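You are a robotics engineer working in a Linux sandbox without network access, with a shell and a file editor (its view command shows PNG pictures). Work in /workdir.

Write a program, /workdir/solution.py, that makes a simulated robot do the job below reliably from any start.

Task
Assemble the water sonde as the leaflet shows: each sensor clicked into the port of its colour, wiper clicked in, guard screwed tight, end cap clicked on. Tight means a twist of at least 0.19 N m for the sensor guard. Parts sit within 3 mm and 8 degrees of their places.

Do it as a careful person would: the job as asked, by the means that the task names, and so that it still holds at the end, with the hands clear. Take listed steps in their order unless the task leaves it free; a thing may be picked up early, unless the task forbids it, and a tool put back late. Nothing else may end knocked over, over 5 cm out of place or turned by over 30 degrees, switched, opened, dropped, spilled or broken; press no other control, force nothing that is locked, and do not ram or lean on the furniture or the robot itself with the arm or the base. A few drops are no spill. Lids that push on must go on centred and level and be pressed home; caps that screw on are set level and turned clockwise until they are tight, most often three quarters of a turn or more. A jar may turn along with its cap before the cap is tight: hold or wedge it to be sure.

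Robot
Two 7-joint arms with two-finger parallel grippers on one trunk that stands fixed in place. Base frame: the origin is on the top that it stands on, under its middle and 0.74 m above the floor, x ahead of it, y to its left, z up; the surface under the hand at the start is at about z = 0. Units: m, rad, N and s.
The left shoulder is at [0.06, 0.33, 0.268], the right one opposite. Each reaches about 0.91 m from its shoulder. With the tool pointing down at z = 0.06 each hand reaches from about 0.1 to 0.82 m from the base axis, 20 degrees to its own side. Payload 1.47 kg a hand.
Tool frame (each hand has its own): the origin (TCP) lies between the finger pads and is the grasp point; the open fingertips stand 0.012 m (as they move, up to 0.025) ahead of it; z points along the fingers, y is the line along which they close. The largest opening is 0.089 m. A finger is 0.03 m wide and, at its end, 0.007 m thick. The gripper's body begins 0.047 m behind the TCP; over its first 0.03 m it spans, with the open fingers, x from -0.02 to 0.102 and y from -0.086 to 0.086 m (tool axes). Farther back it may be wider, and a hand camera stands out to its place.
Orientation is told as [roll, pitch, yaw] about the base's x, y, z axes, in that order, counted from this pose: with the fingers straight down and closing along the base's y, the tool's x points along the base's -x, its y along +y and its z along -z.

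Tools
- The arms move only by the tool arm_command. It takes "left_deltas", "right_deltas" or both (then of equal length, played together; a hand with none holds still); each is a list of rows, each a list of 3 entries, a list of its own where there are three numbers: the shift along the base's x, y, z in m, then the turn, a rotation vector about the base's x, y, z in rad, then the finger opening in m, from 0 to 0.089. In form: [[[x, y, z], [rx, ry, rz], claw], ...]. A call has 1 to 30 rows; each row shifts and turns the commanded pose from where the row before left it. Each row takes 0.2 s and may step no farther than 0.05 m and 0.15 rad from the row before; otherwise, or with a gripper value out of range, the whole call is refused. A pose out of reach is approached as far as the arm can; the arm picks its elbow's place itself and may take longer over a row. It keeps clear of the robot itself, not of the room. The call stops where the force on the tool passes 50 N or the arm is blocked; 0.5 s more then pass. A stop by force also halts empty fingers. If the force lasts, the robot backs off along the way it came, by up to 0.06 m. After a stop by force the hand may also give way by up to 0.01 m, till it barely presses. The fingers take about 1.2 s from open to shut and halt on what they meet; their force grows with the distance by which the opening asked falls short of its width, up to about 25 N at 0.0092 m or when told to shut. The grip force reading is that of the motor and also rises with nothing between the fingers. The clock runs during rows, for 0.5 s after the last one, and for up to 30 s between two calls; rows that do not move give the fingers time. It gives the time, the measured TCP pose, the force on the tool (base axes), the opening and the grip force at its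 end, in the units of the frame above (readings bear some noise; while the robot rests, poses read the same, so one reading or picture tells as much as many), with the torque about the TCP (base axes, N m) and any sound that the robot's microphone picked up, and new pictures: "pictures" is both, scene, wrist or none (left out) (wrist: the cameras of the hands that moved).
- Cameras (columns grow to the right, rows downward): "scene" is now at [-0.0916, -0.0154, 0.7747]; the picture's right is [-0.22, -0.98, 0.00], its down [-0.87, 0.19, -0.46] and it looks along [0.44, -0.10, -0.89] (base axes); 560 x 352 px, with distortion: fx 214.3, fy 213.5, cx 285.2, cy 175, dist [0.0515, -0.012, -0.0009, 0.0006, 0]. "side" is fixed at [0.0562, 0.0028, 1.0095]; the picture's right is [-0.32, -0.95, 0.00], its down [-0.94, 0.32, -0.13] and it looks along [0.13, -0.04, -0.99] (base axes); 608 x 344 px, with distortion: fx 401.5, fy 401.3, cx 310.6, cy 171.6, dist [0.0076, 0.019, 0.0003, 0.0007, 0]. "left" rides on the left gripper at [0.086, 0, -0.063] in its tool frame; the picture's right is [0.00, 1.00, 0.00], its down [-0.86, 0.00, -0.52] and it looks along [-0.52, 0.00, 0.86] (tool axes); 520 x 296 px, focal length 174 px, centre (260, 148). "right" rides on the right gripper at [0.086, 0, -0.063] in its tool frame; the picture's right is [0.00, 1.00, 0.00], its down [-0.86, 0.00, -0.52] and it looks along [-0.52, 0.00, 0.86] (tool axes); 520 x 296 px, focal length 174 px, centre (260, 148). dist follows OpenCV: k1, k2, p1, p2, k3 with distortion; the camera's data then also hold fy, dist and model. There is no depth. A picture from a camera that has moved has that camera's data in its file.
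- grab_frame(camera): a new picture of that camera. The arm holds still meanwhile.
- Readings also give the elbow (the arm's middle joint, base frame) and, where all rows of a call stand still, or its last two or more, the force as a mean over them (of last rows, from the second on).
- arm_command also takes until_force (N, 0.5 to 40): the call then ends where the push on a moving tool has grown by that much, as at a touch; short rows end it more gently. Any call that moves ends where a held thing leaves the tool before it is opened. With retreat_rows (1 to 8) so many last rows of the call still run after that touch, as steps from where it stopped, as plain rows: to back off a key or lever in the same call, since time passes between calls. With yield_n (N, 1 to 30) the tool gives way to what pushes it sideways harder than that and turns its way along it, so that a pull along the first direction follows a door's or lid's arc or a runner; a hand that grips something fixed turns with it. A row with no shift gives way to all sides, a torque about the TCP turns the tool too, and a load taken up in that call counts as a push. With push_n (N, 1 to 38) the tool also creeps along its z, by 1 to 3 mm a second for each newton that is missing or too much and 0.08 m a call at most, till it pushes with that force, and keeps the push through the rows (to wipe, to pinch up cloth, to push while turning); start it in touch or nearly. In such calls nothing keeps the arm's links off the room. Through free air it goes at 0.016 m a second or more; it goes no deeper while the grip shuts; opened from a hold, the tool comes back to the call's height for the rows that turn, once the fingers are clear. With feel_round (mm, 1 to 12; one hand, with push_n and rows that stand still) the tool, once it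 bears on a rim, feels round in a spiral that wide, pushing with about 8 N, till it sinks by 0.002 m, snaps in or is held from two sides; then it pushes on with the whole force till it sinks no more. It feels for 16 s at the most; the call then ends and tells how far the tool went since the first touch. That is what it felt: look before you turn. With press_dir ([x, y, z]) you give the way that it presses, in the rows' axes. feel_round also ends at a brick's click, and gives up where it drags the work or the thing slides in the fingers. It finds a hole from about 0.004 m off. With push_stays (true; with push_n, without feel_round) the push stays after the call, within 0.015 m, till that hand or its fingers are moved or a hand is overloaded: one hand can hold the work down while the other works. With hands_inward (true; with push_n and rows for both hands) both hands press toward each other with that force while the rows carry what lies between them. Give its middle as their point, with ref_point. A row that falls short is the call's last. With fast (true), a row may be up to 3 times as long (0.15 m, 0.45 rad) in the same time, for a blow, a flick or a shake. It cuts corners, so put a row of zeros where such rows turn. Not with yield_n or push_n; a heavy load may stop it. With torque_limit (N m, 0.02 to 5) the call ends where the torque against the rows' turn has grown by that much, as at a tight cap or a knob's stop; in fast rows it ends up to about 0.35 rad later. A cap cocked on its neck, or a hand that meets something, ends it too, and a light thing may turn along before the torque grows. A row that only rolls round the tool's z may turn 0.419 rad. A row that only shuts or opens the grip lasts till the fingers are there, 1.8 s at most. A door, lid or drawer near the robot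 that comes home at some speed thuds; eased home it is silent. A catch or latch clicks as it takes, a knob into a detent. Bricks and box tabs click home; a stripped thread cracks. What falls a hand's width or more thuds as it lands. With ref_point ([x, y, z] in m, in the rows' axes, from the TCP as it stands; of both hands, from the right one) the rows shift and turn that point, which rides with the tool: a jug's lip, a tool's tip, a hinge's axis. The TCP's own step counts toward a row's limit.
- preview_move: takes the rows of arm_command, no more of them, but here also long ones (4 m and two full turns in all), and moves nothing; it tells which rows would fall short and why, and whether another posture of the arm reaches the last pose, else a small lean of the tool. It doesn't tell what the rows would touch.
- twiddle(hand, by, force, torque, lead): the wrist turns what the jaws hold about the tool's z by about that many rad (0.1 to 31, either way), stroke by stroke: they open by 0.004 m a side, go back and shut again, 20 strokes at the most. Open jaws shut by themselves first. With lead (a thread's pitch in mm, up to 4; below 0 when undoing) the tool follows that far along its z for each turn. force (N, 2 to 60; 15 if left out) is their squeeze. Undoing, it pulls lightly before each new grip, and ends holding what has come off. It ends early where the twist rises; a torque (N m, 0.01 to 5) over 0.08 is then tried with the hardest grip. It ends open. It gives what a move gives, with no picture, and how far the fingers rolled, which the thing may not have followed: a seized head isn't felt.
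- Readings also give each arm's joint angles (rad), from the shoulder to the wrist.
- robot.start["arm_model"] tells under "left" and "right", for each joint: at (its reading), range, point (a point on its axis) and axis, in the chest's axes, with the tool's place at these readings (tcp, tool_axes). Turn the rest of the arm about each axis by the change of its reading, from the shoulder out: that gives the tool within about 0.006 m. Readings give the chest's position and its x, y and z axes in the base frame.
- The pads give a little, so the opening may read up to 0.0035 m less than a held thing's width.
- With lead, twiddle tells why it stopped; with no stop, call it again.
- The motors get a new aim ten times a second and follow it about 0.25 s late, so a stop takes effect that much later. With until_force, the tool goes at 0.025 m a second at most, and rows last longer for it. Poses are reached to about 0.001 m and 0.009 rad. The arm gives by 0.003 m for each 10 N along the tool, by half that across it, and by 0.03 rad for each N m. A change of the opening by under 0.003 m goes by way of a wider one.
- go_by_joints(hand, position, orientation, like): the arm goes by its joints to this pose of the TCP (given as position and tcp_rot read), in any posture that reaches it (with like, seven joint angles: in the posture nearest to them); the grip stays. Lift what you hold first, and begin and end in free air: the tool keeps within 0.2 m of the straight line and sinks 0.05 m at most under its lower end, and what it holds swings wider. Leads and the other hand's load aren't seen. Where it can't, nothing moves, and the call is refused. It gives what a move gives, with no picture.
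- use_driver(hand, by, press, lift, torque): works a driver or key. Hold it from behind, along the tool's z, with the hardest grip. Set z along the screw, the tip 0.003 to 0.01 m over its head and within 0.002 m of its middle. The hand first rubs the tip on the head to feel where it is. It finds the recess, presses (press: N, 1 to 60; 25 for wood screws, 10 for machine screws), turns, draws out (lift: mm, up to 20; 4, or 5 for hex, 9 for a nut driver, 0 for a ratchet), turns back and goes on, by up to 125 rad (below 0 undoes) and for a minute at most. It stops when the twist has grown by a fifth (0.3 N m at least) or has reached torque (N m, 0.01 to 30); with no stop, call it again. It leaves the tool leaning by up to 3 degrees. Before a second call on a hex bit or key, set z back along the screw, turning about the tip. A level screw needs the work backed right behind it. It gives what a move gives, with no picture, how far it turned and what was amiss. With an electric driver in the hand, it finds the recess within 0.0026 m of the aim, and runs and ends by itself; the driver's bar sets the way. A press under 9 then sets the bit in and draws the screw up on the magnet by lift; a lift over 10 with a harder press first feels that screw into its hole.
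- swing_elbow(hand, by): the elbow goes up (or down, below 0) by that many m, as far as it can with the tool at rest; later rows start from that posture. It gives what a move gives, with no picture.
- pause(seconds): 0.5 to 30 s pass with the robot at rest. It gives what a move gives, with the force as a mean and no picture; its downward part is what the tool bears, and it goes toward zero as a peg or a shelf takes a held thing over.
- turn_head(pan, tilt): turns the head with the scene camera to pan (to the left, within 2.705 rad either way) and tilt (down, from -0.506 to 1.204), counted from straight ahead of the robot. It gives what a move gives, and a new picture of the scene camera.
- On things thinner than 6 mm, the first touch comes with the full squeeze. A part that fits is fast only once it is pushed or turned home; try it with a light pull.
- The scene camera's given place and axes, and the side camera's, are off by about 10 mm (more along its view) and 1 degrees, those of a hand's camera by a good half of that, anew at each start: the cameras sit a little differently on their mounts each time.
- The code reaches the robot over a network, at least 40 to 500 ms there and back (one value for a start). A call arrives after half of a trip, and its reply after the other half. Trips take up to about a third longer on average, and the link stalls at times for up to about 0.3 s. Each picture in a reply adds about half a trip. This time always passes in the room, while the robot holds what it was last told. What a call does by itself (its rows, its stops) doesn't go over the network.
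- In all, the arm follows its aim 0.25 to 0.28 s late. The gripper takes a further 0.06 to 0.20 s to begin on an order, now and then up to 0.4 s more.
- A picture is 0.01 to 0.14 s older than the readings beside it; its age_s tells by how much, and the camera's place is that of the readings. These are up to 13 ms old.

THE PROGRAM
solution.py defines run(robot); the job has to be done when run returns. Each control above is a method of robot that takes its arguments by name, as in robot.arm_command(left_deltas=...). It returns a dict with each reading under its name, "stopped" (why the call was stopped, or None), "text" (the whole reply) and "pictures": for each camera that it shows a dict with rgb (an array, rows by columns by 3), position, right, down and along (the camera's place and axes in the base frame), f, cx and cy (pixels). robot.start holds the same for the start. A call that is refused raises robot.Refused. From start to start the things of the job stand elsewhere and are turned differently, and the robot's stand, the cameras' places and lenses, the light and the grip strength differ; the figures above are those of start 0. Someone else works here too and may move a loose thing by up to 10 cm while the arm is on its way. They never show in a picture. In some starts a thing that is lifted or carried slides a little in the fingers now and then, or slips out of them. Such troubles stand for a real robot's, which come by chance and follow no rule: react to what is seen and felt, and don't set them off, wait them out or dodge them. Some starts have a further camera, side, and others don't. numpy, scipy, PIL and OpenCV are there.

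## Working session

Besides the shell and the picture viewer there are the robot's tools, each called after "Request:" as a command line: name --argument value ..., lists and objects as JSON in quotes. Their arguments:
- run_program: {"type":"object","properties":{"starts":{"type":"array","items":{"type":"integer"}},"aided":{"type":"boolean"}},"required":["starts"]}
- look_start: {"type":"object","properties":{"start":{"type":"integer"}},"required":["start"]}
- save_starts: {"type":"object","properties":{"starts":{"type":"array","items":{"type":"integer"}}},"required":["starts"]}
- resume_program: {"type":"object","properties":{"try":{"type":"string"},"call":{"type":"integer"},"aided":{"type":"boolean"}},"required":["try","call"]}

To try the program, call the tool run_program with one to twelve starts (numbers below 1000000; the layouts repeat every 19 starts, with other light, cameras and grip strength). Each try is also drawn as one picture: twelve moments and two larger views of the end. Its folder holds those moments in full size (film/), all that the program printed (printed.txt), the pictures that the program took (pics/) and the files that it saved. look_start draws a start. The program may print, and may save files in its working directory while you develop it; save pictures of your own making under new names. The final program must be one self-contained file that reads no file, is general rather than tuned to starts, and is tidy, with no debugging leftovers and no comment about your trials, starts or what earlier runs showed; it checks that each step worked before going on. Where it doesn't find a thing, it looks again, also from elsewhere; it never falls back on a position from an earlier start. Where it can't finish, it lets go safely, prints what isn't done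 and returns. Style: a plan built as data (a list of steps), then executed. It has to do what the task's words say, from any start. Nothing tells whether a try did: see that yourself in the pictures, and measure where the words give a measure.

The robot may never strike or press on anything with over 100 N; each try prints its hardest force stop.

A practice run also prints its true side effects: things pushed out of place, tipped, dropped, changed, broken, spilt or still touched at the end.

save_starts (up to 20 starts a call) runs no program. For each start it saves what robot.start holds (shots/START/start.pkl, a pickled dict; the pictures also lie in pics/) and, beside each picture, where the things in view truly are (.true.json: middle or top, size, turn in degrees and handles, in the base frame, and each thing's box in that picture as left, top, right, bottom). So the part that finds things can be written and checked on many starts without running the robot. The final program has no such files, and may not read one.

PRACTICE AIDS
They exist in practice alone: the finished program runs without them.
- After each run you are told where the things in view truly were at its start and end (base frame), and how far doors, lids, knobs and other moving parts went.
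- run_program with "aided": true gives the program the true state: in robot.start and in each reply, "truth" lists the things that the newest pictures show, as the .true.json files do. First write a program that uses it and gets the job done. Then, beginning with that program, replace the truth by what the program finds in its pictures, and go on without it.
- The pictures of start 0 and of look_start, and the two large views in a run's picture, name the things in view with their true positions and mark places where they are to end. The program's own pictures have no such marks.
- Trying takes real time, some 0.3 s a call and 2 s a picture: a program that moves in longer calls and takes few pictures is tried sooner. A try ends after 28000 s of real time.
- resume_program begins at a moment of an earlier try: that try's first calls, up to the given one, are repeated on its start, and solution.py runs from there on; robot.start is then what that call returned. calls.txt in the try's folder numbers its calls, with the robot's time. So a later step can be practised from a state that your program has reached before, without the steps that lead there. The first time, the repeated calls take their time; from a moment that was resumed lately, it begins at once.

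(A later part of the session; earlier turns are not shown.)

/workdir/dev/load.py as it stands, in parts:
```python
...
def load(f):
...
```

Request:
run_program --starts '[304,305,306,307,308,309,310,311,312,313,322,326]' --aided true

```text
start 304: the program ran to its end; ended at 1094 s after 504 calls; force stops 0; side effects: none; picture: runs/018_start304/film.png
truly, at the start (base frame, m): oxygen sensor middle [0.252, 0.138, 0.058], turned -90.0 degrees; turbidity sensor middle [0.252, 0.062, 0.055], turned -90.0 degrees; acidity sensor middle [0.252, 0.176, 0.052], turned -90.0 degrees; salinity sensor middle [0.252, 0.024, 0.049], turned -90.0 degrees; wiper middle [0.252, 0.093, 0.068], turned -90.0 degrees; sensor guard middle [0.27, -0.255, 0.069], turned 87.0 degrees; end cap middle [0.188, -0.384, 0.024], turned -56.0 degrees; sonde leaflet middle [0.582, -0.09, 0.133], turned -89.0 degrees; sonde body middle [0.252, -0.095, 0.059], turned -90.0 degrees; sonde kit board middle [0.307, -0.095, 0.013], turned -90.0 degrees
truly, at the end (base frame, m): oxygen sensor middle [0.264, -0.107, 0.14], turned -105.0 degrees; turbidity sensor middle [0.264, -0.084, 0.137], turned -18.0 degrees; acidity sensor middle [0.241, -0.084, 0.134], turned -105.0 degrees; salinity sensor middle [0.241, -0.107, 0.131], turned -60.0 degrees; wiper middle [0.252, -0.102, 0.15], turned -89.0 degrees; sensor guard middle [0.252, -0.095, 0.155], turned 169.0 degrees; end cap middle [0.252, -0.095, 0.222], turned 19.0 degrees
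The sonde is assembled.

start 305: the program ran to its end; ended at 971 s after 439 calls; force stops 0; side effects: none; picture: runs/018_start305/film.png
truly, at the start (base frame, m): oxygen sensor middle [0.302, 0.288, 0.058], turned -90.0 degrees; turbidity sensor middle [0.302, 0.212, 0.055], turned -90.0 degrees; acidity sensor middle [0.302, 0.326, 0.052], turned -90.0 degrees; salinity sensor middle [0.302, 0.174, 0.049], turned -90.0 degrees; wiper middle [0.302, 0.243, 0.068], turned -90.0 degrees; sensor guard middle [0.257, -0.113, 0.069], turned 91.0 degrees; end cap middle [0.4, -0.126, 0.024], turned -51.0 degrees; sonde leaflet middle [0.632, 0.044, 0.133], turned -91.0 degrees; sonde body middle [0.302, 0.055, 0.059], turned -90.0 degrees; sonde kit board middle [0.357, 0.055, 0.013], turned -90.0 degrees
truly, at the end (base frame, m): oxygen sensor middle [0.314, 0.044, 0.14], turned -103.0 degrees; turbidity sensor middle [0.314, 0.067, 0.137], turned 0.0 degrees; acidity sensor middle [0.291, 0.067, 0.134], turned -105.0 degrees; salinity sensor middle [0.291, 0.044, 0.131], turned -60.0 degrees; wiper middle [0.303, 0.048, 0.15], turned -89.0 degrees; sensor guard middle [0.302, 0.055, 0.155], turned 128.0 degrees; end cap middle [0.302, 0.055, 0.222], turned -21.0 degrees
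The sonde is assembled.

start 306: the program ran to its end; ended at 907 s after 438 calls; force stops 0; side effects: none; picture: runs/018_start306/film.png
truly, at the start (base frame, m): oxygen sensor middle [0.302, 0.238, 0.058], turned -90.0 degrees; turbidity sensor middle [0.302, 0.162, 0.055], turned -90.0 degrees; acidity sensor middle [0.302, 0.276, 0.052], turned -90.0 degrees; salinity sensor middle [0.302, 0.124, 0.049], turned -90.0 degrees; wiper middle [0.302, 0.193, 0.068], turned -90.0 degrees; sensor guard middle [0.332, -0.123, 0.069], turned 36.0 degrees; end cap middle [0.259, -0.273, 0.024], turned 121.0 degrees; sonde leaflet middle [0.627, 0.005, 0.133], turned -90.0 degrees; sonde body middle [0.302, 0.005, 0.059], turned -90.0 degrees; sonde kit board middle [0.357, 0.005, 0.013], turned -90.0 degrees
truly, at the end (base frame, m): oxygen sensor middle [0.314, -0.007, 0.14], turned -105.0 degrees; turbidity sensor middle [0.314, 0.017, 0.137], turned -1.0 degrees; acidity sensor middle [0.291, 0.017, 0.134], turned -104.0 degrees; salinity sensor middle [0.291, -0.007, 0.131], turned -74.0 degrees; wiper middle [0.302, -0.002, 0.15], turned -89.0 degrees; sensor guard middle [0.302, 0.005, 0.155], turned 80.0 degrees; end cap middle [0.302, 0.005, 0.222], turned 165.0 degrees
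The sonde is assembled.

start 307: the program ran to its end; ended at 2329 s after 931 calls; force stops 0; side effects: sonde guard was dropped, not set down; picture: runs/018_start307/film.png
truly, at the start (base frame, m): oxygen sensor middle [0.302, 0.188, 0.058], turned -90.0 degrees; turbidity sensor middle [0.302, 0.112, 0.055], turned -90.0 degrees; acidity sensor middle [0.302, 0.226, 0.052], turned -90.0 degrees; salinity sensor middle [0.302, 0.074, 0.049], turned -90.0 degrees; wiper middle [0.302, 0.143, 0.068], turned -90.0 degrees; sensor guard middle [0.137, -0.183, 0.029], turned 85.0 degrees; end cap middle [0.397, -0.228, 0.024], turned 113.0 degrees; sonde body middle [0.302, -0.045, 0.059], turned -90.0 degrees; sonde kit board middle [0.357, -0.045, 0.013], turned -90.0 degrees; sonde leaflet middle [0.628, -0.042, 0.133], turned -92.0 degrees
truly, at the end (base frame, m): oxygen sensor middle [0.314, -0.057, 0.14], turned -105.0 degrees; turbidity sensor middle [0.314, -0.033, 0.137], turned 0.0 degrees; acidity sensor middle [0.29, -0.033, 0.134], turned -105.0 degrees; salinity sensor middle [0.29, -0.057, 0.131], turned -75.0 degrees; wiper middle [0.302, -0.052, 0.15], turned -88.0 degrees; sensor guard middle [0.428, -0.225, 0.039], turned -2.0 degrees; end cap middle [0.413, 0.125, 0.024], turned 71.0 degrees
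While trying to set the guard on its thread: the guard does not go down into place.
While trying to set the guard on its thread: something now bars the way to the guard.
While trying to set the guard on its thread: the guard lies where no hand can grip it well.
While trying to set the guard on its thread: the guard slipped out of the fingers.
While trying to set the guard on its thread: the guard lies where no hand can grip it well.
While trying to set the guard on its thread: the guard slipped out of the fingers.
While trying to set the guard on its thread: the hand met something on its way down to the guard.
Not done: set the guard on its thread; screw the guard tight; click the end cap on; take the hands away.

start 308: the program ran to its end; ended at 1429 s after 518 calls; force stops 0; side effects: none; picture: runs/018_start308/film.png
truly, at the start (base frame, m): oxygen sensor middle [0.252, 0.288, 0.058], turned -90.0 degrees; turbidity sensor middle [0.252, 0.212, 0.055], turned -90.0 degrees; acidity sensor middle [0.252, 0.326, 0.052], turned -90.0 degrees; salinity sensor middle [0.252, 0.174, 0.049], turned -90.0 degrees; wiper middle [0.252, 0.243, 0.068], turned -90.0 degrees; sensor guard middle [0.186, 0.171, 0.069], turned -2.0 degrees; end cap middle [0.242, -0.268, 0.021], turned -111.0 degrees; sonde leaflet middle [0.576, 0.036, 0.133], turned -91.0 degrees; sonde body middle [0.252, 0.055, 0.059], turned -90.0 degrees; sonde kit board middle [0.307, 0.055, 0.013], turned -90.0 degrees
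truly, at the end (base frame, m): oxygen sensor middle [0.264, 0.043, 0.14], turned 135.0 degrees; turbidity sensor middle [0.264, 0.067, 0.137], turned -150.0 degrees; acidity sensor middle [0.24, 0.067, 0.134], turned 120.0 degrees; salinity sensor middle [0.24, 0.043, 0.131], turned -150.0 degrees; wiper middle [0.316, 0.252, 0.015], turned 23.0 degrees; sensor guard middle [0.186, 0.171, 0.069], turned -2.0 degrees; end cap middle [0.242, -0.268, 0.021], turned -111.0 degrees
While trying to click the wiper in: the wiper is nowhere to be seen.
While trying to click the wiper in: the fingers met something on their way down to the wiper.
While trying to click the wiper in: the wiper is no longer where it was.
While trying to click the wiper in: the wiper is no longer where it was.
While trying to click the wiper in: the wiper is no longer where it was.
While trying to click the wiper in: the wiper is no longer where it was.
While trying to click the wiper in: the fingers met something on their way down to the wiper.
Not done: click the wiper in; point the wiper as in the leaflet; set the guard on its thread; screw the guard tight; click the end cap on; take the hands away.

start 309: the program ran to its end; ended at 1034 s after 477 calls; force stops 0; side effects: none; picture: runs/018_start309/film.png
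truly, at the start (base frame, m): oxygen sensor middle [0.252, 0.238, 0.058], turned -90.0 degrees; turbidity sensor middle [0.252, 0.162, 0.055], turned -90.0 degrees; acidity sensor middle [0.252, 0.276, 0.052], turned -90.0 degrees; salinity sensor middle [0.252, 0.124, 0.049], turned -90.0 degrees; wiper middle [0.252, 0.193, 0.068], turned -90.0 degrees; sensor guard middle [0.274, -0.127, 0.069], turned 149.0 degrees; end cap middle [0.272, -0.283, 0.024], turned 33.0 degrees; sonde leaflet middle [0.577, 0.01, 0.133], turned -89.0 degrees; sonde body middle [0.252, 0.005, 0.059], turned -90.0 degrees; sonde kit board middle [0.307, 0.005, 0.013], turned -90.0 degrees
truly, at the end (base frame, m): oxygen sensor middle [0.263, -0.007, 0.14], turned -90.0 degrees; turbidity sensor middle [0.263, 0.017, 0.137], turned 15.0 degrees; acidity sensor middle [0.24, 0.017, 0.134], turned -103.0 degrees; salinity sensor middle [0.24, -0.007, 0.131], turned -75.0 degrees; wiper middle [0.252, -0.002, 0.15], turned -89.0 degrees; sensor guard middle [0.252, 0.005, 0.155], turned -161.0 degrees; end cap middle [0.252, 0.005, 0.222], turned 64.0 degrees
While trying to click the end cap on: the end cap is no longer where it was.
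The sonde is assembled.

start 310: the program ran to its end; ended at 954 s after 464 calls; force stops 0; side effects: none; picture: runs/018_start310/film.png
truly, at the start (base frame, m): oxygen sensor middle [0.302, 0.238, 0.058], turned -90.0 degrees; turbidity sensor middle [0.302, 0.162, 0.055], turned -90.0 degrees; acidity sensor middle [0.302, 0.276, 0.052], turned -90.0 degrees; salinity sensor middle [0.302, 0.124, 0.049], turned -90.0 degrees; wiper middle [0.302, 0.193, 0.068], turned -90.0 degrees; sensor guard middle [0.225, -0.138, 0.069], turned 50.0 degrees; end cap middle [0.36, -0.166, 0.024], turned -96.0 degrees; sonde body middle [0.302, 0.005, 0.059], turned -90.0 degrees; sonde kit board middle [0.357, 0.005, 0.013], turned -90.0 degrees; sonde leaflet middle [0.632, 0.019, 0.133], turned -90.0 degrees
truly, at the end (base frame, m): oxygen sensor middle [0.314, -0.006, 0.14], turned -105.0 degrees; turbidity sensor middle [0.314, 0.017, 0.137], turned 0.0 degrees; acidity sensor middle [0.291, 0.017, 0.134], turned -105.0 degrees; salinity sensor middle [0.291, -0.006, 0.131], turned -75.0 degrees; wiper middle [0.303, -0.002, 0.15], turned -88.0 degrees; sensor guard middle [0.302, 0.005, 0.155], turned 86.0 degrees; end cap middle [0.302, 0.005, 0.222], turned -66.0 degrees
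The sonde is assembled.

start 311: the program ran to its end; ended at 940 s after 431 calls; force stops 0; side effects: none; picture: runs/018_start311/film.png
truly, at the start (base frame, m): oxygen sensor middle [0.252, 0.238, 0.058], turned -90.0 degrees; turbidity sensor middle [0.252, 0.162, 0.055], turned -90.0 degrees; acidity sensor middle [0.252, 0.276, 0.052], turned -90.0 degrees; salinity sensor middle [0.252, 0.124, 0.049], turned -90.0 degrees; wiper middle [0.252, 0.193, 0.068], turned -90.0 degrees; sensor guard middle [0.339, -0.275, 0.069], turned -78.0 degrees; end cap middle [0.169, -0.233, 0.024], turned -41.0 degrees; sonde leaflet middle [0.577, 0.005, 0.133], turned -90.0 degrees; sonde body middle [0.252, 0.005, 0.059], turned -90.0 degrees; sonde kit board middle [0.307, 0.005, 0.013], turned -90.0 degrees
truly, at the end (base frame, m): oxygen sensor middle [0.264, -0.006, 0.14], turned -90.0 degrees; turbidity sensor middle [0.264, 0.017, 0.137], turned 0.0 degrees; acidity sensor middle [0.241, 0.017, 0.134], turned -105.0 degrees; salinity sensor middle [0.241, -0.006, 0.131], turned -75.0 degrees; wiper middle [0.252, -0.002, 0.15], turned -89.0 degrees; sensor guard middle [0.252, 0.005, 0.155], turned 1.0 degrees; end cap middle [0.252, 0.005, 0.222], turned -11.0 degrees
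The sonde is assembled.

start 312: the program ran to its end; ended at 837 s after 416 calls; force stops 0; side effects: none; picture: runs/018_start312/film.png
truly, at the start (base frame, m): oxygen sensor middle [0.302, 0.288, 0.058], turned -90.0 degrees; turbidity sensor middle [0.302, 0.212, 0.055], turned -90.0 degrees; acidity sensor middle [0.302, 0.326, 0.052], turned -90.0 degrees; salinity sensor middle [0.302, 0.174, 0.049], turned -90.0 degrees; wiper middle [0.302, 0.243, 0.068], turned -90.0 degrees; sensor guard middle [0.219, 0.212, 0.069], turned 139.0 degrees; end cap middle [0.398, -0.121, 0.024], turned 166.0 degrees; sonde body middle [0.302, 0.055, 0.059], turned -90.0 degrees; sonde leaflet middle [0.627, 0.055, 0.133], turned -90.0 degrees; sonde kit board middle [0.357, 0.055, 0.013], turned -90.0 degrees
truly, at the end (base frame, m): oxygen sensor middle [0.314, 0.044, 0.14], turned -105.0 degrees; turbidity sensor middle [0.314, 0.067, 0.137], turned -15.0 degrees; acidity sensor middle [0.291, 0.067, 0.134], turned -105.0 degrees; salinity sensor middle [0.291, 0.044, 0.131], turned -60.0 degrees; wiper middle [0.302, 0.048, 0.15], turned -88.0 degrees; sensor guard middle [0.302, 0.055, 0.155], turned 85.0 degrees; end cap middle [0.302, 0.055, 0.222], turned -164.0 degrees
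The sonde is assembled.

start 313: the program ran to its end; ended at 953 s after 428 calls; force stops 0; side effects: none; picture: runs/018_start313/film.png
truly, at the start (base frame, m): oxygen sensor middle [0.302, 0.288, 0.058], turned -90.0 degrees; turbidity sensor middle [0.302, 0.212, 0.055], turned -90.0 degrees; acidity sensor middle [0.302, 0.326, 0.052], turned -90.0 degrees; salinity sensor middle [0.302, 0.174, 0.049], turned -90.0 degrees; wiper middle [0.302, 0.243, 0.068], turned -90.0 degrees; sensor guard middle [0.333, -0.097, 0.069], turned 126.0 degrees; end cap middle [0.204, -0.193, 0.022], turned 55.0 degrees; sonde leaflet middle [0.626, 0.026, 0.133], turned -91.0 degrees; sonde body middle [0.302, 0.055, 0.059], turned -90.0 degrees; sonde kit board middle [0.357, 0.055, 0.013], turned -90.0 degrees
truly, at the end (base frame, m): oxygen sensor middle [0.314, 0.044, 0.14], turned -105.0 degrees; turbidity sensor middle [0.314, 0.067, 0.137], turned 0.0 degrees; acidity sensor middle [0.291, 0.067, 0.134], turned -105.0 degrees; salinity sensor middle [0.291, 0.044, 0.131], turned -60.0 degrees; wiper middle [0.302, 0.048, 0.15], turned -89.0 degrees; sensor guard middle [0.302, 0.055, 0.155], turned 172.0 degrees; end cap middle [0.302, 0.055, 0.222], turned 53.0 degrees
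The sonde is assembled.

start 322: the program ran to its end; ended at 883 s after 430 calls; force stops 0; side effects: none; picture: runs/018_start322/film.png
truly, at the start (base frame, m): oxygen sensor middle [0.302, 0.338, 0.058], turned -90.0 degrees; turbidity sensor middle [0.302, 0.262, 0.055], turned -90.0 degrees; acidity sensor middle [0.302, 0.376, 0.052], turned -90.0 degrees; salinity sensor middle [0.302, 0.224, 0.049], turned -90.0 degrees; wiper middle [0.302, 0.293, 0.068], turned -90.0 degrees; sensor guard middle [0.39, -0.063, 0.069], turned 135.0 degrees; end cap middle [0.218, -0.139, 0.024], turned 160.0 degrees; sonde body middle [0.302, 0.105, 0.059], turned -90.0 degrees; sonde kit board middle [0.357, 0.105, 0.013], turned -90.0 degrees; sonde leaflet middle [0.631, 0.113, 0.133], turned -91.0 degrees
truly, at the end (base frame, m): oxygen sensor middle [0.314, 0.094, 0.14], turned 102.0 degrees; turbidity sensor middle [0.314, 0.117, 0.137], turned 0.0 degrees; acidity sensor middle [0.29, 0.117, 0.134], turned 105.0 degrees; salinity sensor middle [0.29, 0.094, 0.131], turned -60.0 degrees; wiper middle [0.302, 0.098, 0.15], turned -88.0 degrees; sensor guard middle [0.302, 0.105, 0.155], turned -174.0 degrees; end cap middle [0.302, 0.105, 0.222], turned 175.0 degrees; sonde body middle [0.302, 0.105, 0.059], turned -90.0 degrees; sonde kit board middle [0.357, 0.105, 0.013], turned -90.0 degrees
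The sonde is assembled.

start 326: the program ran to its end; ended at 1096 s after 501 calls; force stops 0; side effects: none; picture: runs/018_start326/film.png
truly, at the start (base frame, m): oxygen sensor middle [0.302, 0.188, 0.058], turned -90.0 degrees; turbidity sensor middle [0.302, 0.112, 0.055], turned -90.0 degrees; acidity sensor middle [0.302, 0.226, 0.052], turned -90.0 degrees; salinity sensor middle [0.302, 0.074, 0.049], turned -90.0 degrees; wiper middle [0.302, 0.143, 0.068], turned -90.0 degrees; sensor guard middle [0.137, -0.183, 0.029], turned 85.0 degrees; end cap middle [0.397, -0.228, 0.024], turned 113.0 degrees; sonde body middle [0.302, -0.045, 0.059], turned -90.0 degrees; sonde kit board middle [0.357, -0.045, 0.013], turned -90.0 degrees; sonde leaflet middle [0.628, -0.042, 0.133], turned -92.0 degrees
truly, at the end (base frame, m): oxygen sensor middle [0.314, -0.057, 0.14], turned -101.0 degrees; turbidity sensor middle [0.314, -0.033, 0.137], turned 12.0 degrees; acidity sensor middle [0.29, -0.033, 0.134], turned -105.0 degrees; salinity sensor middle [0.29, -0.057, 0.131], turned -75.0 degrees; wiper middle [0.302, -0.052, 0.15], turned -90.0 degrees; sensor guard middle [0.302, -0.045, 0.155], turned 139.0 degrees; end cap middle [0.302, -0.045, 0.222], turned 144.0 degrees
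The sonde is assembled.
```

```bash
cd /workdir; sed -n '/set the guard on its/,$p' runs/018_start307/dev.log | grep -v "  see \|there" | cut -c1-210 | head -70
```

```text
 631.3 c260 p81 set the guard on its thread
 645.2 c266 p84   found guard at [ 137. -183.   28.] tilt 90.0 | err [ 0.2  0.2 -1. ] T90 Y85.0
 676.5 c280 p88   grasp right rot [ -0.9 -30.4 175.7] q [ 0.1 -0.3  0.6  3.   0.7  1.   0.2] open 0.059 foot [ 50.4   0.  -24.6] at [ 137. -183.   28.] tilt 90.1 | err [ 0.3  0.8 -0.7] T90 Y85.0
 695.1 c286 p90   inspect q0.74/0.80 foot moved [-0.6  0.  -1.7] rot 0.7  at [ 410. -216.  253.] tilt 89.8 | err [-0.   0.2 -1.2] T90 Y90.0
 709.8 c290 p90   put True [-2.5  0.8 27.2] F [ 0.3  0.6 -2.6] at [ 410. -214.   67.] tilt 89.8 | err [ 0.8  0.5 -1.2] T90 Y90.0
 725.2 c295 p92   inspect q0.79/0.48 foot moved [-1.3  0.  -1.5] rot 0.5 TAKEN at [ 410. -215.  257.] tilt 90.3 | err [0.8 0.1 0.9] T90 Y90.0
 740.1 c299 p92   put True [-2.7  0.2 29.4] F [ 0.5  0.2 -2.1] at [ 410. -215.   68.] tilt 90.3 | err [ 0.6 -0.   0.5] T90 Y90.0
 755.6 c304 p94   inspect q0.72/0.81 foot moved [0.6 0.1 0.2] rot -0.1  at [ 410. -215.  256.] tilt 90.3 | err [-0.   0.1  1. ] T90 Y90.0
 770.0 c308 p94   put True [-2.5  0.  29.3] F [ 1.3 -1.1 -3.5] at [ 410. -215.   68.] tilt 90.3 | err [-0.2  0.8  0.4] T90 Y90.0
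 770.0 c308 p94 HITCH the guard does not go down into place
 770.0 c308 p94 HITCH the guard sits too badly in the fingers
 770.0 c308 p94 HITCH the guard sits too badly in the fingers
 770.0 c308 p94 HITCH the guard sits too badly in the fingers
 799.5 c315 p94 set the guard on its thread
 825.4 c327 p100   found guard at [ 344. -296.   39.] tilt 90.0 | err [ 0.1  0.1 -1. ] T90 Y94.0
 852.5 c341 p104   grasp right rot [  -0.4    0.1 -174.9] q [ 0.  -0.2  0.1  2.9  0.1  0.5 -0. ] open 0.0551 foot [59.4  0.   6.3] at [ 344. -296.   40.] tilt 90.0 | err [0.2 0.3 0.5] T90 Y95.0
 870.5 c347 p106   inspect q0.67/0.78 foot moved [-0.5  0.   0.4] rot 0.1  at [ 410. -284.  255.] tilt 90.0 | err [0.2 0.6 0.6] T90 Y91.0
 891.0 c354 p106   put True [0.4 0.7 1. ] F [ 0.5 -0.4 -1.1] at [ 413. -285.   40.] tilt 90.0 | err [0.6 0.7 0.4] T90 Y91.0
 915.3 c363 p109   found guard at [ 413. -287.   39.] tilt 90.0 | err [-0.2  0.  -0.8] T90 Y91.0
 921.9 c366 p110 HITCH something now bars the way to the guard
 926.6 c368 p110 set the guard on its thread
 938.3 c374 p113   found guard at [ 413. -287.   39.] tilt 90.0 | err [-0.3 -0.  -1. ] T90 Y91.0
 953.3 c380 p116   found end cap at [ 397. -232.   24.] tilt 0.0 | err [1.2 0.4 0.2] T0 Y115.0
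 979.4 c394 p120   grasp right rot [ -0.3   0.1 -89.4] q [ 0.3 -0.  -0.   2.7  0.   0.5 -1.3] open 0.0217 foot [ 0.9  0.  39.8] at [ 398. -232.   24.] tilt 0.3 | err [-0.4  0.4  0.3] T0 Y115.0
 992.0 c397 p120    ELBOW left [-0.1149, 0.2071, 0.4781]
 998.3 c400 p122   inspect q0.67/0.68 foot moved [ 0.   0.  -0.5] rot -0.8  at [410. 124. 241.] tilt 0.3 | err [-1.1 -0.1  0.3] T0 Y71.0
1019.0 c407 p122   put True [ 0.4  0.1 -0.1] F [ 0.6 -0.2  1.3] at [413. 125.  24.] tilt 0.3 | err [-0.3 -0.  -0.1] T0 Y71.0
1045.7 c416 p125   found guard at [ 413. -286.   38.] tilt 90.0 | err [ 0.9 -0.2 -0.5] T90 Y91.0
1073.6 c430 p129   grasp right rot [  -0.5    0.  -178.4] q [ 0.3  0.  -0.2  2.7  0.   0.5  0.1] open 0.0553 foot [58.9  0.   6. ] at [ 412. -286.   38.] tilt 90.0 | err [ 0.1  0.9 -0.6] T90 Y92.0
1091.3 c436 p131   inspect q0.69/0.78 foot moved [-0.6  0.1 -0.7] rot 0.2  at [ 409. -284.  256.] tilt 90.1 | err [-0.1  0.5 -0.8] T90 Y91.0
1111.4 c443 p131   put True [ 0.   1.5 -0.5] F [ 0.3 -0.6 -2.4] at [ 412. -284.   39.] tilt 90.1 | err [ 0.3  0.6 -0.2] T90 Y91.0
1136.0 c452 p134   found guard at [ 413. -285.   39.] tilt 90.0 | err [ 0.7 -0.3 -0.4] T90 Y91.0
1163.8 c466 p138   grasp right rot [  -0.1    0.1 -178.4] q [ 0.3  0.  -0.2  2.7  0.   0.5  0.1] open 0.0551 foot [58.8  0.   6.2] at [ 412. -286.   39.] tilt 89.9 | err [0.3 0.4 0.1] T90 Y92.0
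1181.5 c472 p140   inspect q0.72/0.81 foot moved [-0.5 -0.  -0.5] rot 0.2  at [ 409. -285.  254.] tilt 90.3 | err [ 0.5  0.8 -0.1] T90 Y91.0
1201.7 c479 p140   put True [-0.6  1.3 -0.2] F [-0.1 -0.5 -2.4] at [ 412. -285.   39.] tilt 90.0 | err [-0.3  1.1 -0.8] T90 Y91.0
1226.2 c488 p143   found guard at [ 413. -285.   39.] tilt 90.0 | err [ 0.6  0.2 -0.7] T90 Y91.0
1253.3 c502 p147   grasp right rot [  -0.5    0.1 -178.1] q [ 0.3  0.  -0.2  2.7  0.   0.5  0.1] open 0.0551 foot [58.9 -0.   6. ] at [ 413. -284.   39.] tilt 90.0 | err [-0.5  0.7  0.5] T90 Y92.0
1271.0 c508 p149   inspect q0.69/0.77 foot moved [-0.4 -0.  -0.5] rot 0.2  at [ 410. -285.  251.] tilt 90.2 | err [-0.5 -0.1 -0.7] T90 Y91.0
1291.3 c515 p149   put True [0.3 1.4 0.3] F [ 0.6  0.7 -2.4] at [ 413. -285.   40.] tilt 90.2 | err [-0.5  0.3 -0.5] T90 Y91.0
1304.5 c518 p149 HITCH the guard lies where no hand can grip it well
1309.0 c520 p149 set the guard on its thread
1320.8 c526 p152   found guard at [ 413. -287.   39.] tilt 90.0 | err [ 0.2 -0.5 -0.2] T90 Y91.0
1348.5 c540 p156   grasp right rot [   0.     0.2 -178.7] q [-0.2  0.   0.4  2.7 -0.   0.5  0.1] open 0.0559 foot [58.6  0.   6.2] at [ 413. -287.   39.] tilt 90.1 | err [0.4 0.3 0.1] T90 Y91.0
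1366.1 c546 p158   inspect q0.68/0.79 foot moved [-0.5  0.  -0.2] rot -0.0  at [ 413. -285.  256.] tilt 90.1 | err [ 0.5  0.4 -0.3] T90 Y90.0
1386.4 c553 p158   put True [ 0.6  0.2 -0.7] F [-1.4  0.1 -2.9] at [ 413. -285.   39.] tilt 89.9 | err [-0.2  0.1 -1.2] T90 Y90.0
1411.1 c562 p161   found guard at [ 413. -287.   39.] tilt 90.0 | err [-0.2 -0.7 -0.4] T90 Y90.0
1438.5 c576 p165   grasp right rot [   0.     0.1 -179.9] q [-0.2  0.   0.3  2.7 -0.   0.5  0.1] open 0.056 foot [58.7  0.   5.7] at [ 413. -287.   39.] tilt 90.0 | err [-0.2  1.2 -0.2] T90 Y90.0
1444.2 c578 p165    heard thud
1444.2 c578 p165    STOP stopped in row 8 (right hand): the held thing left the tool; the commanded pose is now the measured one
1444.2 c578 p165 HITCH the guard slipped out of the fingers
1449.2 c580 p165 set the guard on its thread
1475.1 c592 p171   found guard at [ 430. -300.   39.] tilt 90.0 | err [-0.   0.2 -0.8] T90 Y89.0
1503.0 c606 p175   grasp right rot [ -0.1   0.  179.2] q [-0.2  0.1  0.3  2.6 -0.   0.5  0.1] open 0.0583 foot [58.6 -0.   5.5] at [ 430. -300.   39.] tilt 90.1 | err [0.2 0.1 0.5] T90 Y89.0
1520.6 c612 p177   inspect q0.71/0.78 foot moved [-0.8  0.   0.3] rot -0.1  at [ 411. -285.  254.] tilt 90.0 | err [0.2 0.8 0.5] T90 Y90.0
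1541.3 c619 p177   put True [-1.   0.2  0.1] F [ 0.8  0.3 -2.5] at [ 411. -285.   40.] tilt 89.9 | err [ 0.3  1.  -0.3] T90 Y90.0
1565.6 c628 p180   found guard at [ 412. -285.   39.] tilt 90.0 | err [ 0.5  0.3 -0.1] T90 Y90.0
1593.0 c642 p184   grasp right rot [   0.     0.1 -179.7] q [-0.2  0.   0.3  2.7  0.   0.5  0.1] open 0.0582 foot [58.9  0.   6.7] at [ 412. -285.   39.] tilt 90.0 | err [ 0.6  0.1 -0.3] T90 Y90.0
1610.7 c648 p186   inspect q0.67/0.79 foot moved [-0.8 -0.  -1. ] rot 0.2  at [ 411. -286.  255.] tilt 90.0 | err [ 0.5  0.8 -0.3] T90 Y90.0
1631.6 c655 p186   put True [-0.5 -0.1 -0.5] F [-0.5  0.9 -2.3] at [ 412. -285.   39.] tilt 90.0 | err [ 0.7  0.7 -1.1] T90 Y90.0
1656.2 c664 p189   found guard at [ 412. -285.   39.] tilt 90.0 | err [ 0.2  0.2 -0.1] T90 Y90.0
1684.0 c678 p193   grasp right rot [   0.     0.1 -179.8] q [-0.2  0.   0.3  2.7 -0.   0.5  0.1] open 0.0585 foot [59.4 -0.   5.6] at [ 412. -285.   39.] tilt 90.1 | err [0.2 0.3 0. ] T90 Y90.0
1701.7 c684 p195   inspect q0.73/0.83 foot moved [-0.9 -0.  -0.5] rot 0.1  at [ 410. -285.  254.] tilt 90.1 | err [ 1.   0.6 -0.4] T90 Y90.0
1722.7 c691 p195   put True [-0.7  0.  -0.2] F [ 0.4  0.3 -2.8] at [ 412. -285.   39.] tilt 90.1 | err [ 0.5  0.8 -1. ] T90 Y90.0
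1747.3 c700 p198   found guard at [ 412. -285.   39.] tilt 90.0 | err [ 0.6 -0.2 -0. ] T90 Y90.0
1774.7 c714 p202   grasp right rot [   0.1    0.  -179.7] q [-0.2 -0.   0.3  2.7 -0.   0.5  0.1] open 0.0583 foot [59.2 -0.   6.3] at [ 412. -285.   39.] tilt 90.0 | err [0.7 0.3 0.2] T90 Y90.0
1792.3 c720 p204   inspect q0.76/0.81 foot moved [-0.7 -0.  -0.4] rot 0.3  at [ 410. -286.  253.] tilt 90.0 | err [ 0.9  0.7 -0.1] T90 Y90.0
1813.0 c727 p204   put True [-0.3  0.2 -0.2] F [ 0.3  0.6 -3. ] at [ 412. -285.   39.] tilt 90.0 | err [ 1.   0.9 -0.8] T90 Y90.0
1825.9 c730 p204 HITCH the guard lies where no hand can grip it well
1828.8 c731 p204 set the guard on its thread
1840.6 c737 p207   found guard at [ 412. -286.   39.] tilt 90.0 | err [ 0.3 -0.5 -0.1] T90 Y90.0
```

```bash
cd /workdir; grep -n "wiper" runs/018_start308/dev.log | cut -c1-170 | head -50
```

```text
16: 106.7 c46 p19   see wiper 0.89 0.47 0.47 at [252. 243.  68.] tilt 0.3 yaw -90 | err [-0.1 -0.4 -0. ] T0 Y-90.0
75: 418.0 c207 p67 click the wiper in
76: 429.4 c213 p70   see wiper 0.51 0.48 0.30 at [217. 365.   1.] tilt 91.0 yaw 89 | err [-98.7 112.6 -14. ] T89 Y23.0
78: 455.4 c219 p73   see wiper 0.43 0.42 0.25 at [217. 360.  -2.] tilt 89.8 yaw 170 | err [-98.6 107.9 -16.8] T89 Y23.0
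79: 478.3 c225 p75   see wiper 0.58 0.58 0.39 at [ 504. -174.   66.] tilt 11.5 yaw 27 | err [ 188.5 -426.2   50.8] T89 Y23.0
80: 496.7 c231 p78   see wiper 0.24 0.23 0.20 at [ 502. -122.   68.] tilt 5.2 yaw 73 | err [ 185.8 -373.7   53.1] T89 Y23.0
82: 520.6 c238 p81   see wiper 0.43 0.42 0.32 at [217. 362.  -2.] tilt 90.2 yaw 90 | err [-99.3 110.1 -16.8] T89 Y23.0
83: 539.4 c243 p83   see wiper 0.51 0.29 0.00 at [221. 361.  -1.] tilt 85.7 yaw 127 | err [-94.7 108.7 -15.9] T89 Y23.0
86: 557.5 c250 p86   see wiper 0.49 0.46 0.46 at [266. 278.  20.] tilt 85.6 yaw 174 | err [-49.7  25.6   5.1] T89 Y23.0
87: 579.8 c256 p88   see wiper 0.53 0.33 0.31 at [220. 359.   1.] tilt 82.3 yaw -124 | err [-95.9 107.5 -14.4] T89 Y23.0
89: 600.2 c263 p91   see wiper 0.46 0.45 0.41 at [216. 361.  -2.] tilt 90.0 yaw 91 | err [-99.8 108.7 -17.3] T89 Y23.0
90: 624.7 c269 p93   see wiper 0.56 at [212. 352.   5.] tilt 91.3 yaw -91 | err [-104.   100.1   -9.8] T89 Y23.0
92: 646.0 c276 p96   see wiper 0.43 0.33 0.27 at [217. 362.  -2.] tilt 89.9 yaw 91 | err [-99.3 110.3 -16.8] T89 Y23.0
93: 668.9 c281 p98   see wiper 0.55 0.54 0.29 at [205. 351.  10.] tilt 87.9 yaw -93 | err [-111.3   99.2   -5.4] T89 Y23.0
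95: 691.5 c288 p101   see wiper 0.44 0.40 0.39 at [216. 361.  -3.] tilt 90.6 yaw 84 | err [-99.8 108.6 -17.6] T89 Y23.0
97: 716.0 c294 p104   see wiper 0.44 0.33 0.30 at [217. 361.  -2.] tilt 90.1 yaw 90 | err [-98.9 108.7 -17.1] T89 Y23.0
98: 739.6 c301 p107   see wiper 0.53 0.38 0.35 at [453.  50.  -7.] tilt 88.7 yaw 171 | err [ 137.1 -201.6  -22.2] T89 Y23.0
99: 759.0 c307 p110   see wiper 0.52 0.48 0.44 at [453. -98.   1.] tilt 93.2 yaw 174 | err [ 136.8 -349.9  -13.9] T89 Y23.0
100: 782.6 c314 p113   see wiper 0.47 0.45 0.45 at [452.  57.  -1.] tilt 84.1 yaw 166 | err [ 136.  -195.3  -16. ] T89 Y23.0
101: 807.8 c321 p116   see wiper 0.47 0.36 0.33 at [165. 309.  -1.] tilt 89.5 yaw 177 | err [-150.8   56.6  -15.6] T89 Y23.0
102: 829.1 c328 p119   see wiper 0.24 0.20 0.18 at [488.  16.  64.] tilt 2.4 yaw -105 | err [ 172.3 -236.1   48.5] T89 Y23.0
103: 849.1 c334 p122   see wiper 0.25 0.21 0.14 at [ 167. -240.   -2.] tilt 90.7 yaw 173 | err [-149.4 -491.7  -16.6] T89 Y23.0
104: 871.4 c341 p125   see wiper 0.46 0.40 0.38 at [247. 360.  -2.] tilt 88.4 yaw -107 | err [-69.2 107.6 -17.3] T89 Y23.0
108: 893.6 c347 p128   see wiper 0.42 0.30 0.26 at [289. 364.   6.] tilt 88.7 yaw -95 | err [-26.7 111.6  -9.1] T89 Y23.0
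109: 918.1 c354 p131   see wiper 0.51 0.48 0.24 at [ 359. -257.    0.] tilt 93.3 yaw 79 | err [  43.3 -508.6  -15. ] T89 Y23.0
110: 939.5 c360 p134   see wiper 0.41 0.32 0.21 at [ 359. -258.   -0.] tilt 90.9 yaw 82 | err [  42.9 -510.   -15.3] T89 Y23.0
112: 961.1 c366 p137   see wiper 0.22 0.08 0.07 at [ 264. -255.   14.] tilt 91.1 yaw -112 | err [ -52.2 -507.1   -1.2] T89 Y23.0
113: 961.1 c366 p137 HITCH the wiper is nowhere to be seen
114: 973.3 c367 p137 click the wiper in
116: 983.7 c373 p140   see wiper 0.56 0.22 0.07 at [ 338. -248.   -3.] tilt 87.3 yaw 84 | err [  21.9 -499.6  -18.2] T89 Y23.0
117:1001.7 c379 p143   see wiper 0.27 0.24 0.23 at [486. -93.  64.] tilt 1.9 yaw 24 | err [ 169.7 -344.9   48.9] T89 Y23.0
118:1023.1 c385 p145   see wiper 0.55 0.42 0.39 at [ 502. -171.   65.] tilt 10.4 yaw 50 | err [ 185.7 -423.3   50.4] T89 Y23.0
119:1040.9 c391 p148   see wiper 0.11 0.09 at [ 497. -170.   59.] tilt 12.0 yaw 73 | err [ 181.1 -421.5   44.1] T89 Y23.0
120:1067.4 c399 p151   see wiper 0.58 0.41 0.29 at [499.  48.  56.] tilt 5.3 yaw 89 | err [ 183.  -203.8   41.3] T89 Y23.0
121:1090.1 c405 p154   see wiper 0.53 0.43 0.24 at [499.  47.  53.] tilt 7.8 yaw 90 | err [ 182.5 -205.4   38.2] T89 Y23.0
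122:1090.1 c405 p154   found wiper at [499.  47.  53.] tilt 7.8 yaw 90 | err [ 182.5 -205.4   38.2] T89 Y23.0
123:1103.8 c408 p155   there wiper 0.36
124:1106.7 c410 p156   there wiper 0.41
125:1109.6 c412 p157   there wiper 0.32
126:1112.8 c414 p157 HITCH the fingers met something on their way down to the wiper
127:1123.8 c417 p157 click the wiper in
128:1135.6 c423 p160   see wiper 0.53 0.52 0.39 at [498.  46.  50.] tilt 6.6 yaw 90 | err [ 182.3 -206.    34.5] T89 Y23.0
129:1135.6 c423 p160   found wiper at [498.  46.  50.] tilt 6.6 yaw 90 | err [ 182.3 -206.    34.5] T89 Y23.0
130:1152.4 c426 p161   there wiper 0.38
131:1155.3 c428 p162   there wiper 0.31
132:1158.2 c430 p163   there wiper 0.24
133:1158.2 c430 p163 HITCH the wiper is no longer where it was
134:1165.7 c432 p163 click the wiper in
135:1177.5 c438 p166   see wiper 0.53 0.37 0.30 at [502.  44.  47.] tilt 6.2 yaw 54 | err [ 186.5 -207.8   31.7] T89 Y23.0
136:1177.5 c438 p166   found wiper at [502.  44.  47.] tilt 6.2 yaw 54 | err [ 186.5 -207.8   31.7] T89 Y23.0
```

```bash
cd /workdir; sed -n '4,75p' runs/018_start308/dev.log | grep -v "there" | cut -c1-190; sed -n '4,20p' runs/018_start307/dev.log | grep "cap\|guard" | cut -c1-170; python - <<'E'
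import pickle
pics,ev,_,_=pickle.load(open('/workdir/runs/018_start308/dev.pkl','rb'))
last=None
for i,p in enumerate(pics[:72]):
    w=p[3]['wiper']; s=(w['centre'],w['tilt'])
    if s!=last: print(i,s)
    last=s
E
```

```text
  73.2 c33 p14   cal right 6 [251.2  55.1 108.6] miss 0.12 [1.5 5.3 6.3]
  73.2 c33 p14 find the loose parts
  88.5 c39 p16   see green sensor 0.81 0.42 0.34 at [252. 174.  50.] tilt 1.4 | err [-0.2  0.2  1. ] T0 Y-90.0
  88.5 c39 p16   see red sensor 0.68 0.48 0.36 at [250. 328.  49.] tilt 1.2 | err [-1.9  1.7 -3.4] T0 Y-90.0
  88.5 c39 p16   see yellow sensor 0.84 0.47 0.44 at [252. 212.  56.] tilt 0.4 | err [0.1 0.4 0.9] T0 Y-90.0
  88.5 c39 p16   see blue sensor 0.70 0.51 0.44 at [251. 289.  56.] tilt 0.4 | err [-1.4  1.2 -1.6] T0 Y-90.0
  88.5 c39 p16   see guard 0.91 0.90 0.43 at [186. 171.  68.] tilt 0.6 | err [-0.2  0.3 -1. ] T0 Y-2.0
  88.5 c39 p16   see end cap 0.33 at [432. 337.  21.] tilt 15.2 | err [190.3 604.9   0.1] T18 Y-111.0
 106.7 c46 p19   see green sensor 0.80 0.80 0.18 at [252. 174.  49.] tilt 0.9 | err [0.2 0.4 0.3] T0 Y-90.0
 106.7 c46 p19   see red sensor 0.93 0.93 0.35 at [252. 326.  52.] tilt 0.2 | err [-0.   0.   0.3] T0 Y-90.0
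 106.7 c46 p19   see yellow sensor 0.87 0.87 0.30 at [252. 212.  55.] tilt 0.3 | err [-0.1  0.3  0.2] T0 Y-90.0
 106.7 c46 p19   see blue sensor 0.83 0.83 0.26 at [252. 288.  58.] tilt 0.1 | err [-0.1  0.1  0.3] T0 Y-90.0
 106.7 c46 p19   see wiper 0.89 0.47 0.47 at [252. 243.  68.] tilt 0.3 yaw -90 | err [-0.1 -0.4 -0. ] T0 Y-90.0
 106.7 c46 p19 click the green sensor into the green port
 130.6 c52 p22   see green sensor 0.87 0.87 at [252. 174.  49.] tilt 0.3 | err [0.1 0.2 0.3] T0 Y-90.0
 130.6 c52 p22   found green sensor at [252. 174.  49.] tilt 0.0 | err [-0.   0.2  0.4] T0 Y-90.0
 147.5 c66 p26   grasp left rot [ -0.1   0.2 179.8] q [ 0.1 -0.7  0.7  3.   0.6  0.9  0.2] open 0.0141 foot [ 0.7 -0.  78.2] at [252. 174.  48.] tilt 0.1 | err [ 0.2  0.1 -0.7] T0 Y-90.0
 163.6 c72 p28   inspect q0.61/0.60 foot moved [-0.2 -0.  -0.9] rot -1.4  at [239.  44. 189.] tilt 0.1 | err [-0.2  0.2 -0.2] T1 Y-150.0
 176.1 c78 p28    heard snap
 176.1 c78 p28   put True [ 0.4 -0.2 -0.8] F [-2.5  0.8  1.2] at [240.  43. 130.] tilt 0.0 | err [ 0.5  0.1 -0.6] T0 Y-150.0
 189.4 c86 p31   seat q0.85 green sensor [0.2 0.  0.1] at [240.  43. 131.] tilt 0.6 | err [0.3 0.4 0.3] T0 Y-150.0
 189.4 c86 p31 click the red sensor into the red port
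 200.0 c92 p34   see red sensor 0.90 0.90 at [252. 326.  52.] tilt 0.1 | err [-0.3  0.2 -0.1] T0 Y-90.0
 200.0 c92 p34   found red sensor at [252. 326.  52.] tilt 0.0 | err [-0.4  0.2 -0. ] T0 Y-90.0
 203.4 c93 p34    ELBOW left [-0.114, 0.2122, 0.4739]
 204.3 c94 p34    ELBOW left [-0.1159, 0.2062, 0.4755]
 207.3 c96 p35    ELBOW left [-0.1071, 0.2133, 0.4826]
 218.9 c106 p38   grasp left rot [  -0.3  -11.4 -119.7] q [-0.5 -0.8  0.4  3.   0.5  1.1  0.5] open 0.0142 foot [13.3  0.  83.5] at [252. 326.  52.] tilt 0.3 | err [-0.2  0.1 -0.1] T1 Y-90.0
 238.0 c112 p40   inspect q0.72/0.76 foot moved [-0.1  0.   0.8] rot 1.1  at [240.  66. 225.] tilt 0.1 | err [ 0.6 -0.   0.7] T1 Y120.0
 251.6 c118 p40    heard snap
 251.6 c118 p40   put True [ 0.  -0.2  0.3] F [1.5 1.2 0.6] at [240.  67. 135.] tilt 0.0 | err [ 0.2 -0.4  0.5] T0 Y120.0
 264.0 c126 p43   seat q0.86 red sensor [-0.2  0.3 -0. ] at [240.  67. 134.] tilt 0.3 | err [-0.   0.1  0.2] T0 Y120.0
 264.0 c126 p43 click the yellow sensor into the yellow port
 274.4 c132 p46   see yellow sensor 0.90 0.90 at [252. 212.  55.] tilt 0.4 | err [0.1 0.  0.2] T0 Y-90.0
 274.4 c132 p46   found yellow sensor at [252. 212.  55.] tilt 0.0 | err [-0.1  0.   0.3] T0 Y-90.0
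 294.2 c146 p50   grasp left rot [   0.1   23.  -119.6] q [-0.1 -1.3  1.2  2.9  0.8  1.2  1.3] open 0.0138 foot [-28.8  -0.   88.3] at [252. 212.  55.] tilt 0.1 | err [ 0.1 -0.   0.3] T0 Y-9
 311.8 c152 p52   inspect q0.81/0.84 foot moved [-0.1 -0.   0.2] rot 0.3  at [263.  67. 233.] tilt 0.2 | err [-0.  -0.3  0.4] T0 Y-150.0
 325.1 c158 p52    heard snap
 325.1 c158 p52   put True [ 0.1 -0.3  0.2] F [-0.5  0.2  1.3] at [264.  67. 137.] tilt 0.2 | err [-0.3 -0.5  0.4] T0 Y-150.0
 340.9 c166 p55   seat q0.87 yellow sensor [ 0.2 -0.1 -0. ] at [264.  67. 137.] tilt 0.7 | err [-0.2 -0.4  0.2] T0 Y-150.0
 340.9 c166 p55 click the blue sensor into the blue port
 352.2 c172 p58   see blue sensor 0.90 0.90 0.12 at [253. 288.  58.] tilt 0.3 | err [-0.5  0.2 -0.1] T0 Y-75.0
 352.2 c172 p58   found blue sensor at [252. 288.  58.] tilt 0.0 | err [-0.6  0.1  0. ] T0 Y-75.0
 356.0 c173 p58    ELBOW left [-0.1253, 0.203, 0.4636]
 357.0 c174 p58    ELBOW left [-0.1253, 0.203, 0.4636]
 359.9 c176 p59    ELBOW left [-0.1242, 0.2046, 0.466]
 368.5 c183 p61    ELBOW left [-0.1094, 0.2141, 0.4836]
 369.6 c184 p61    ELBOW left [-0.1083, 0.2139, 0.4847]
 371.3 c186 p62    ELBOW left [-0.1083, 0.2139, 0.4847]
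 371.3 c186 p62   grasp left rot [  -0.1  -11.6 -119.7] q [-0.5 -0.9  0.5  3.   0.6  1.2  0.6] open 0.0139 foot [16. -0. 96.] at [252. 288.  58.] tilt 0.1 | err [0.  0.4 0. ] T0 Y-75.0
 372.9 c187 p62    ELBOW left [-0.1138, 0.209, 0.4792]
 391.3 c193 p64   inspect q0.84/0.81 foot moved [-0.6 -0.   0.4] rot 0.5  at [261.  42. 243.] tilt 0.1 | err [ 0.6 -0.1 -0.1] T0 Y135.0
 405.4 c199 p64    heard snap
 405.4 c199 p64   put True [ 0.4 -0.2 -0.3] F [-0.4 -0.3  1.1] at [264.  43. 140.] tilt 0.1 | err [-0.2  0.3 -0.1] T0 Y135.0
 418.0 c207 p67   seat q0.82 blue sensor [0.2 0.1 0.2] at [264.  43. 140.] tilt 0.2 | err [-0.3  0.5  0.4] T0 Y135.0
 418.0 c207 p67 click the wiper in
 106.2 c43 p18   see guard 0.80 0.43 0.35 at [ 138. -183.   31.] tilt 90.9 | err [1.1 0.  1.7] T90 Y85.0
 106.2 c43 p18   see end cap 0.31 0.28 0.23 at [248. 246.  25.] tilt 11.0 | err [-148.7  473.8    0.7] T0 Y113.0
0 ([0.252, 0.243, 0.068], 0)
50 ([0.298, 0.244, 0.024], 89)
52 ([0.316, 0.252, 0.015], 89)
```

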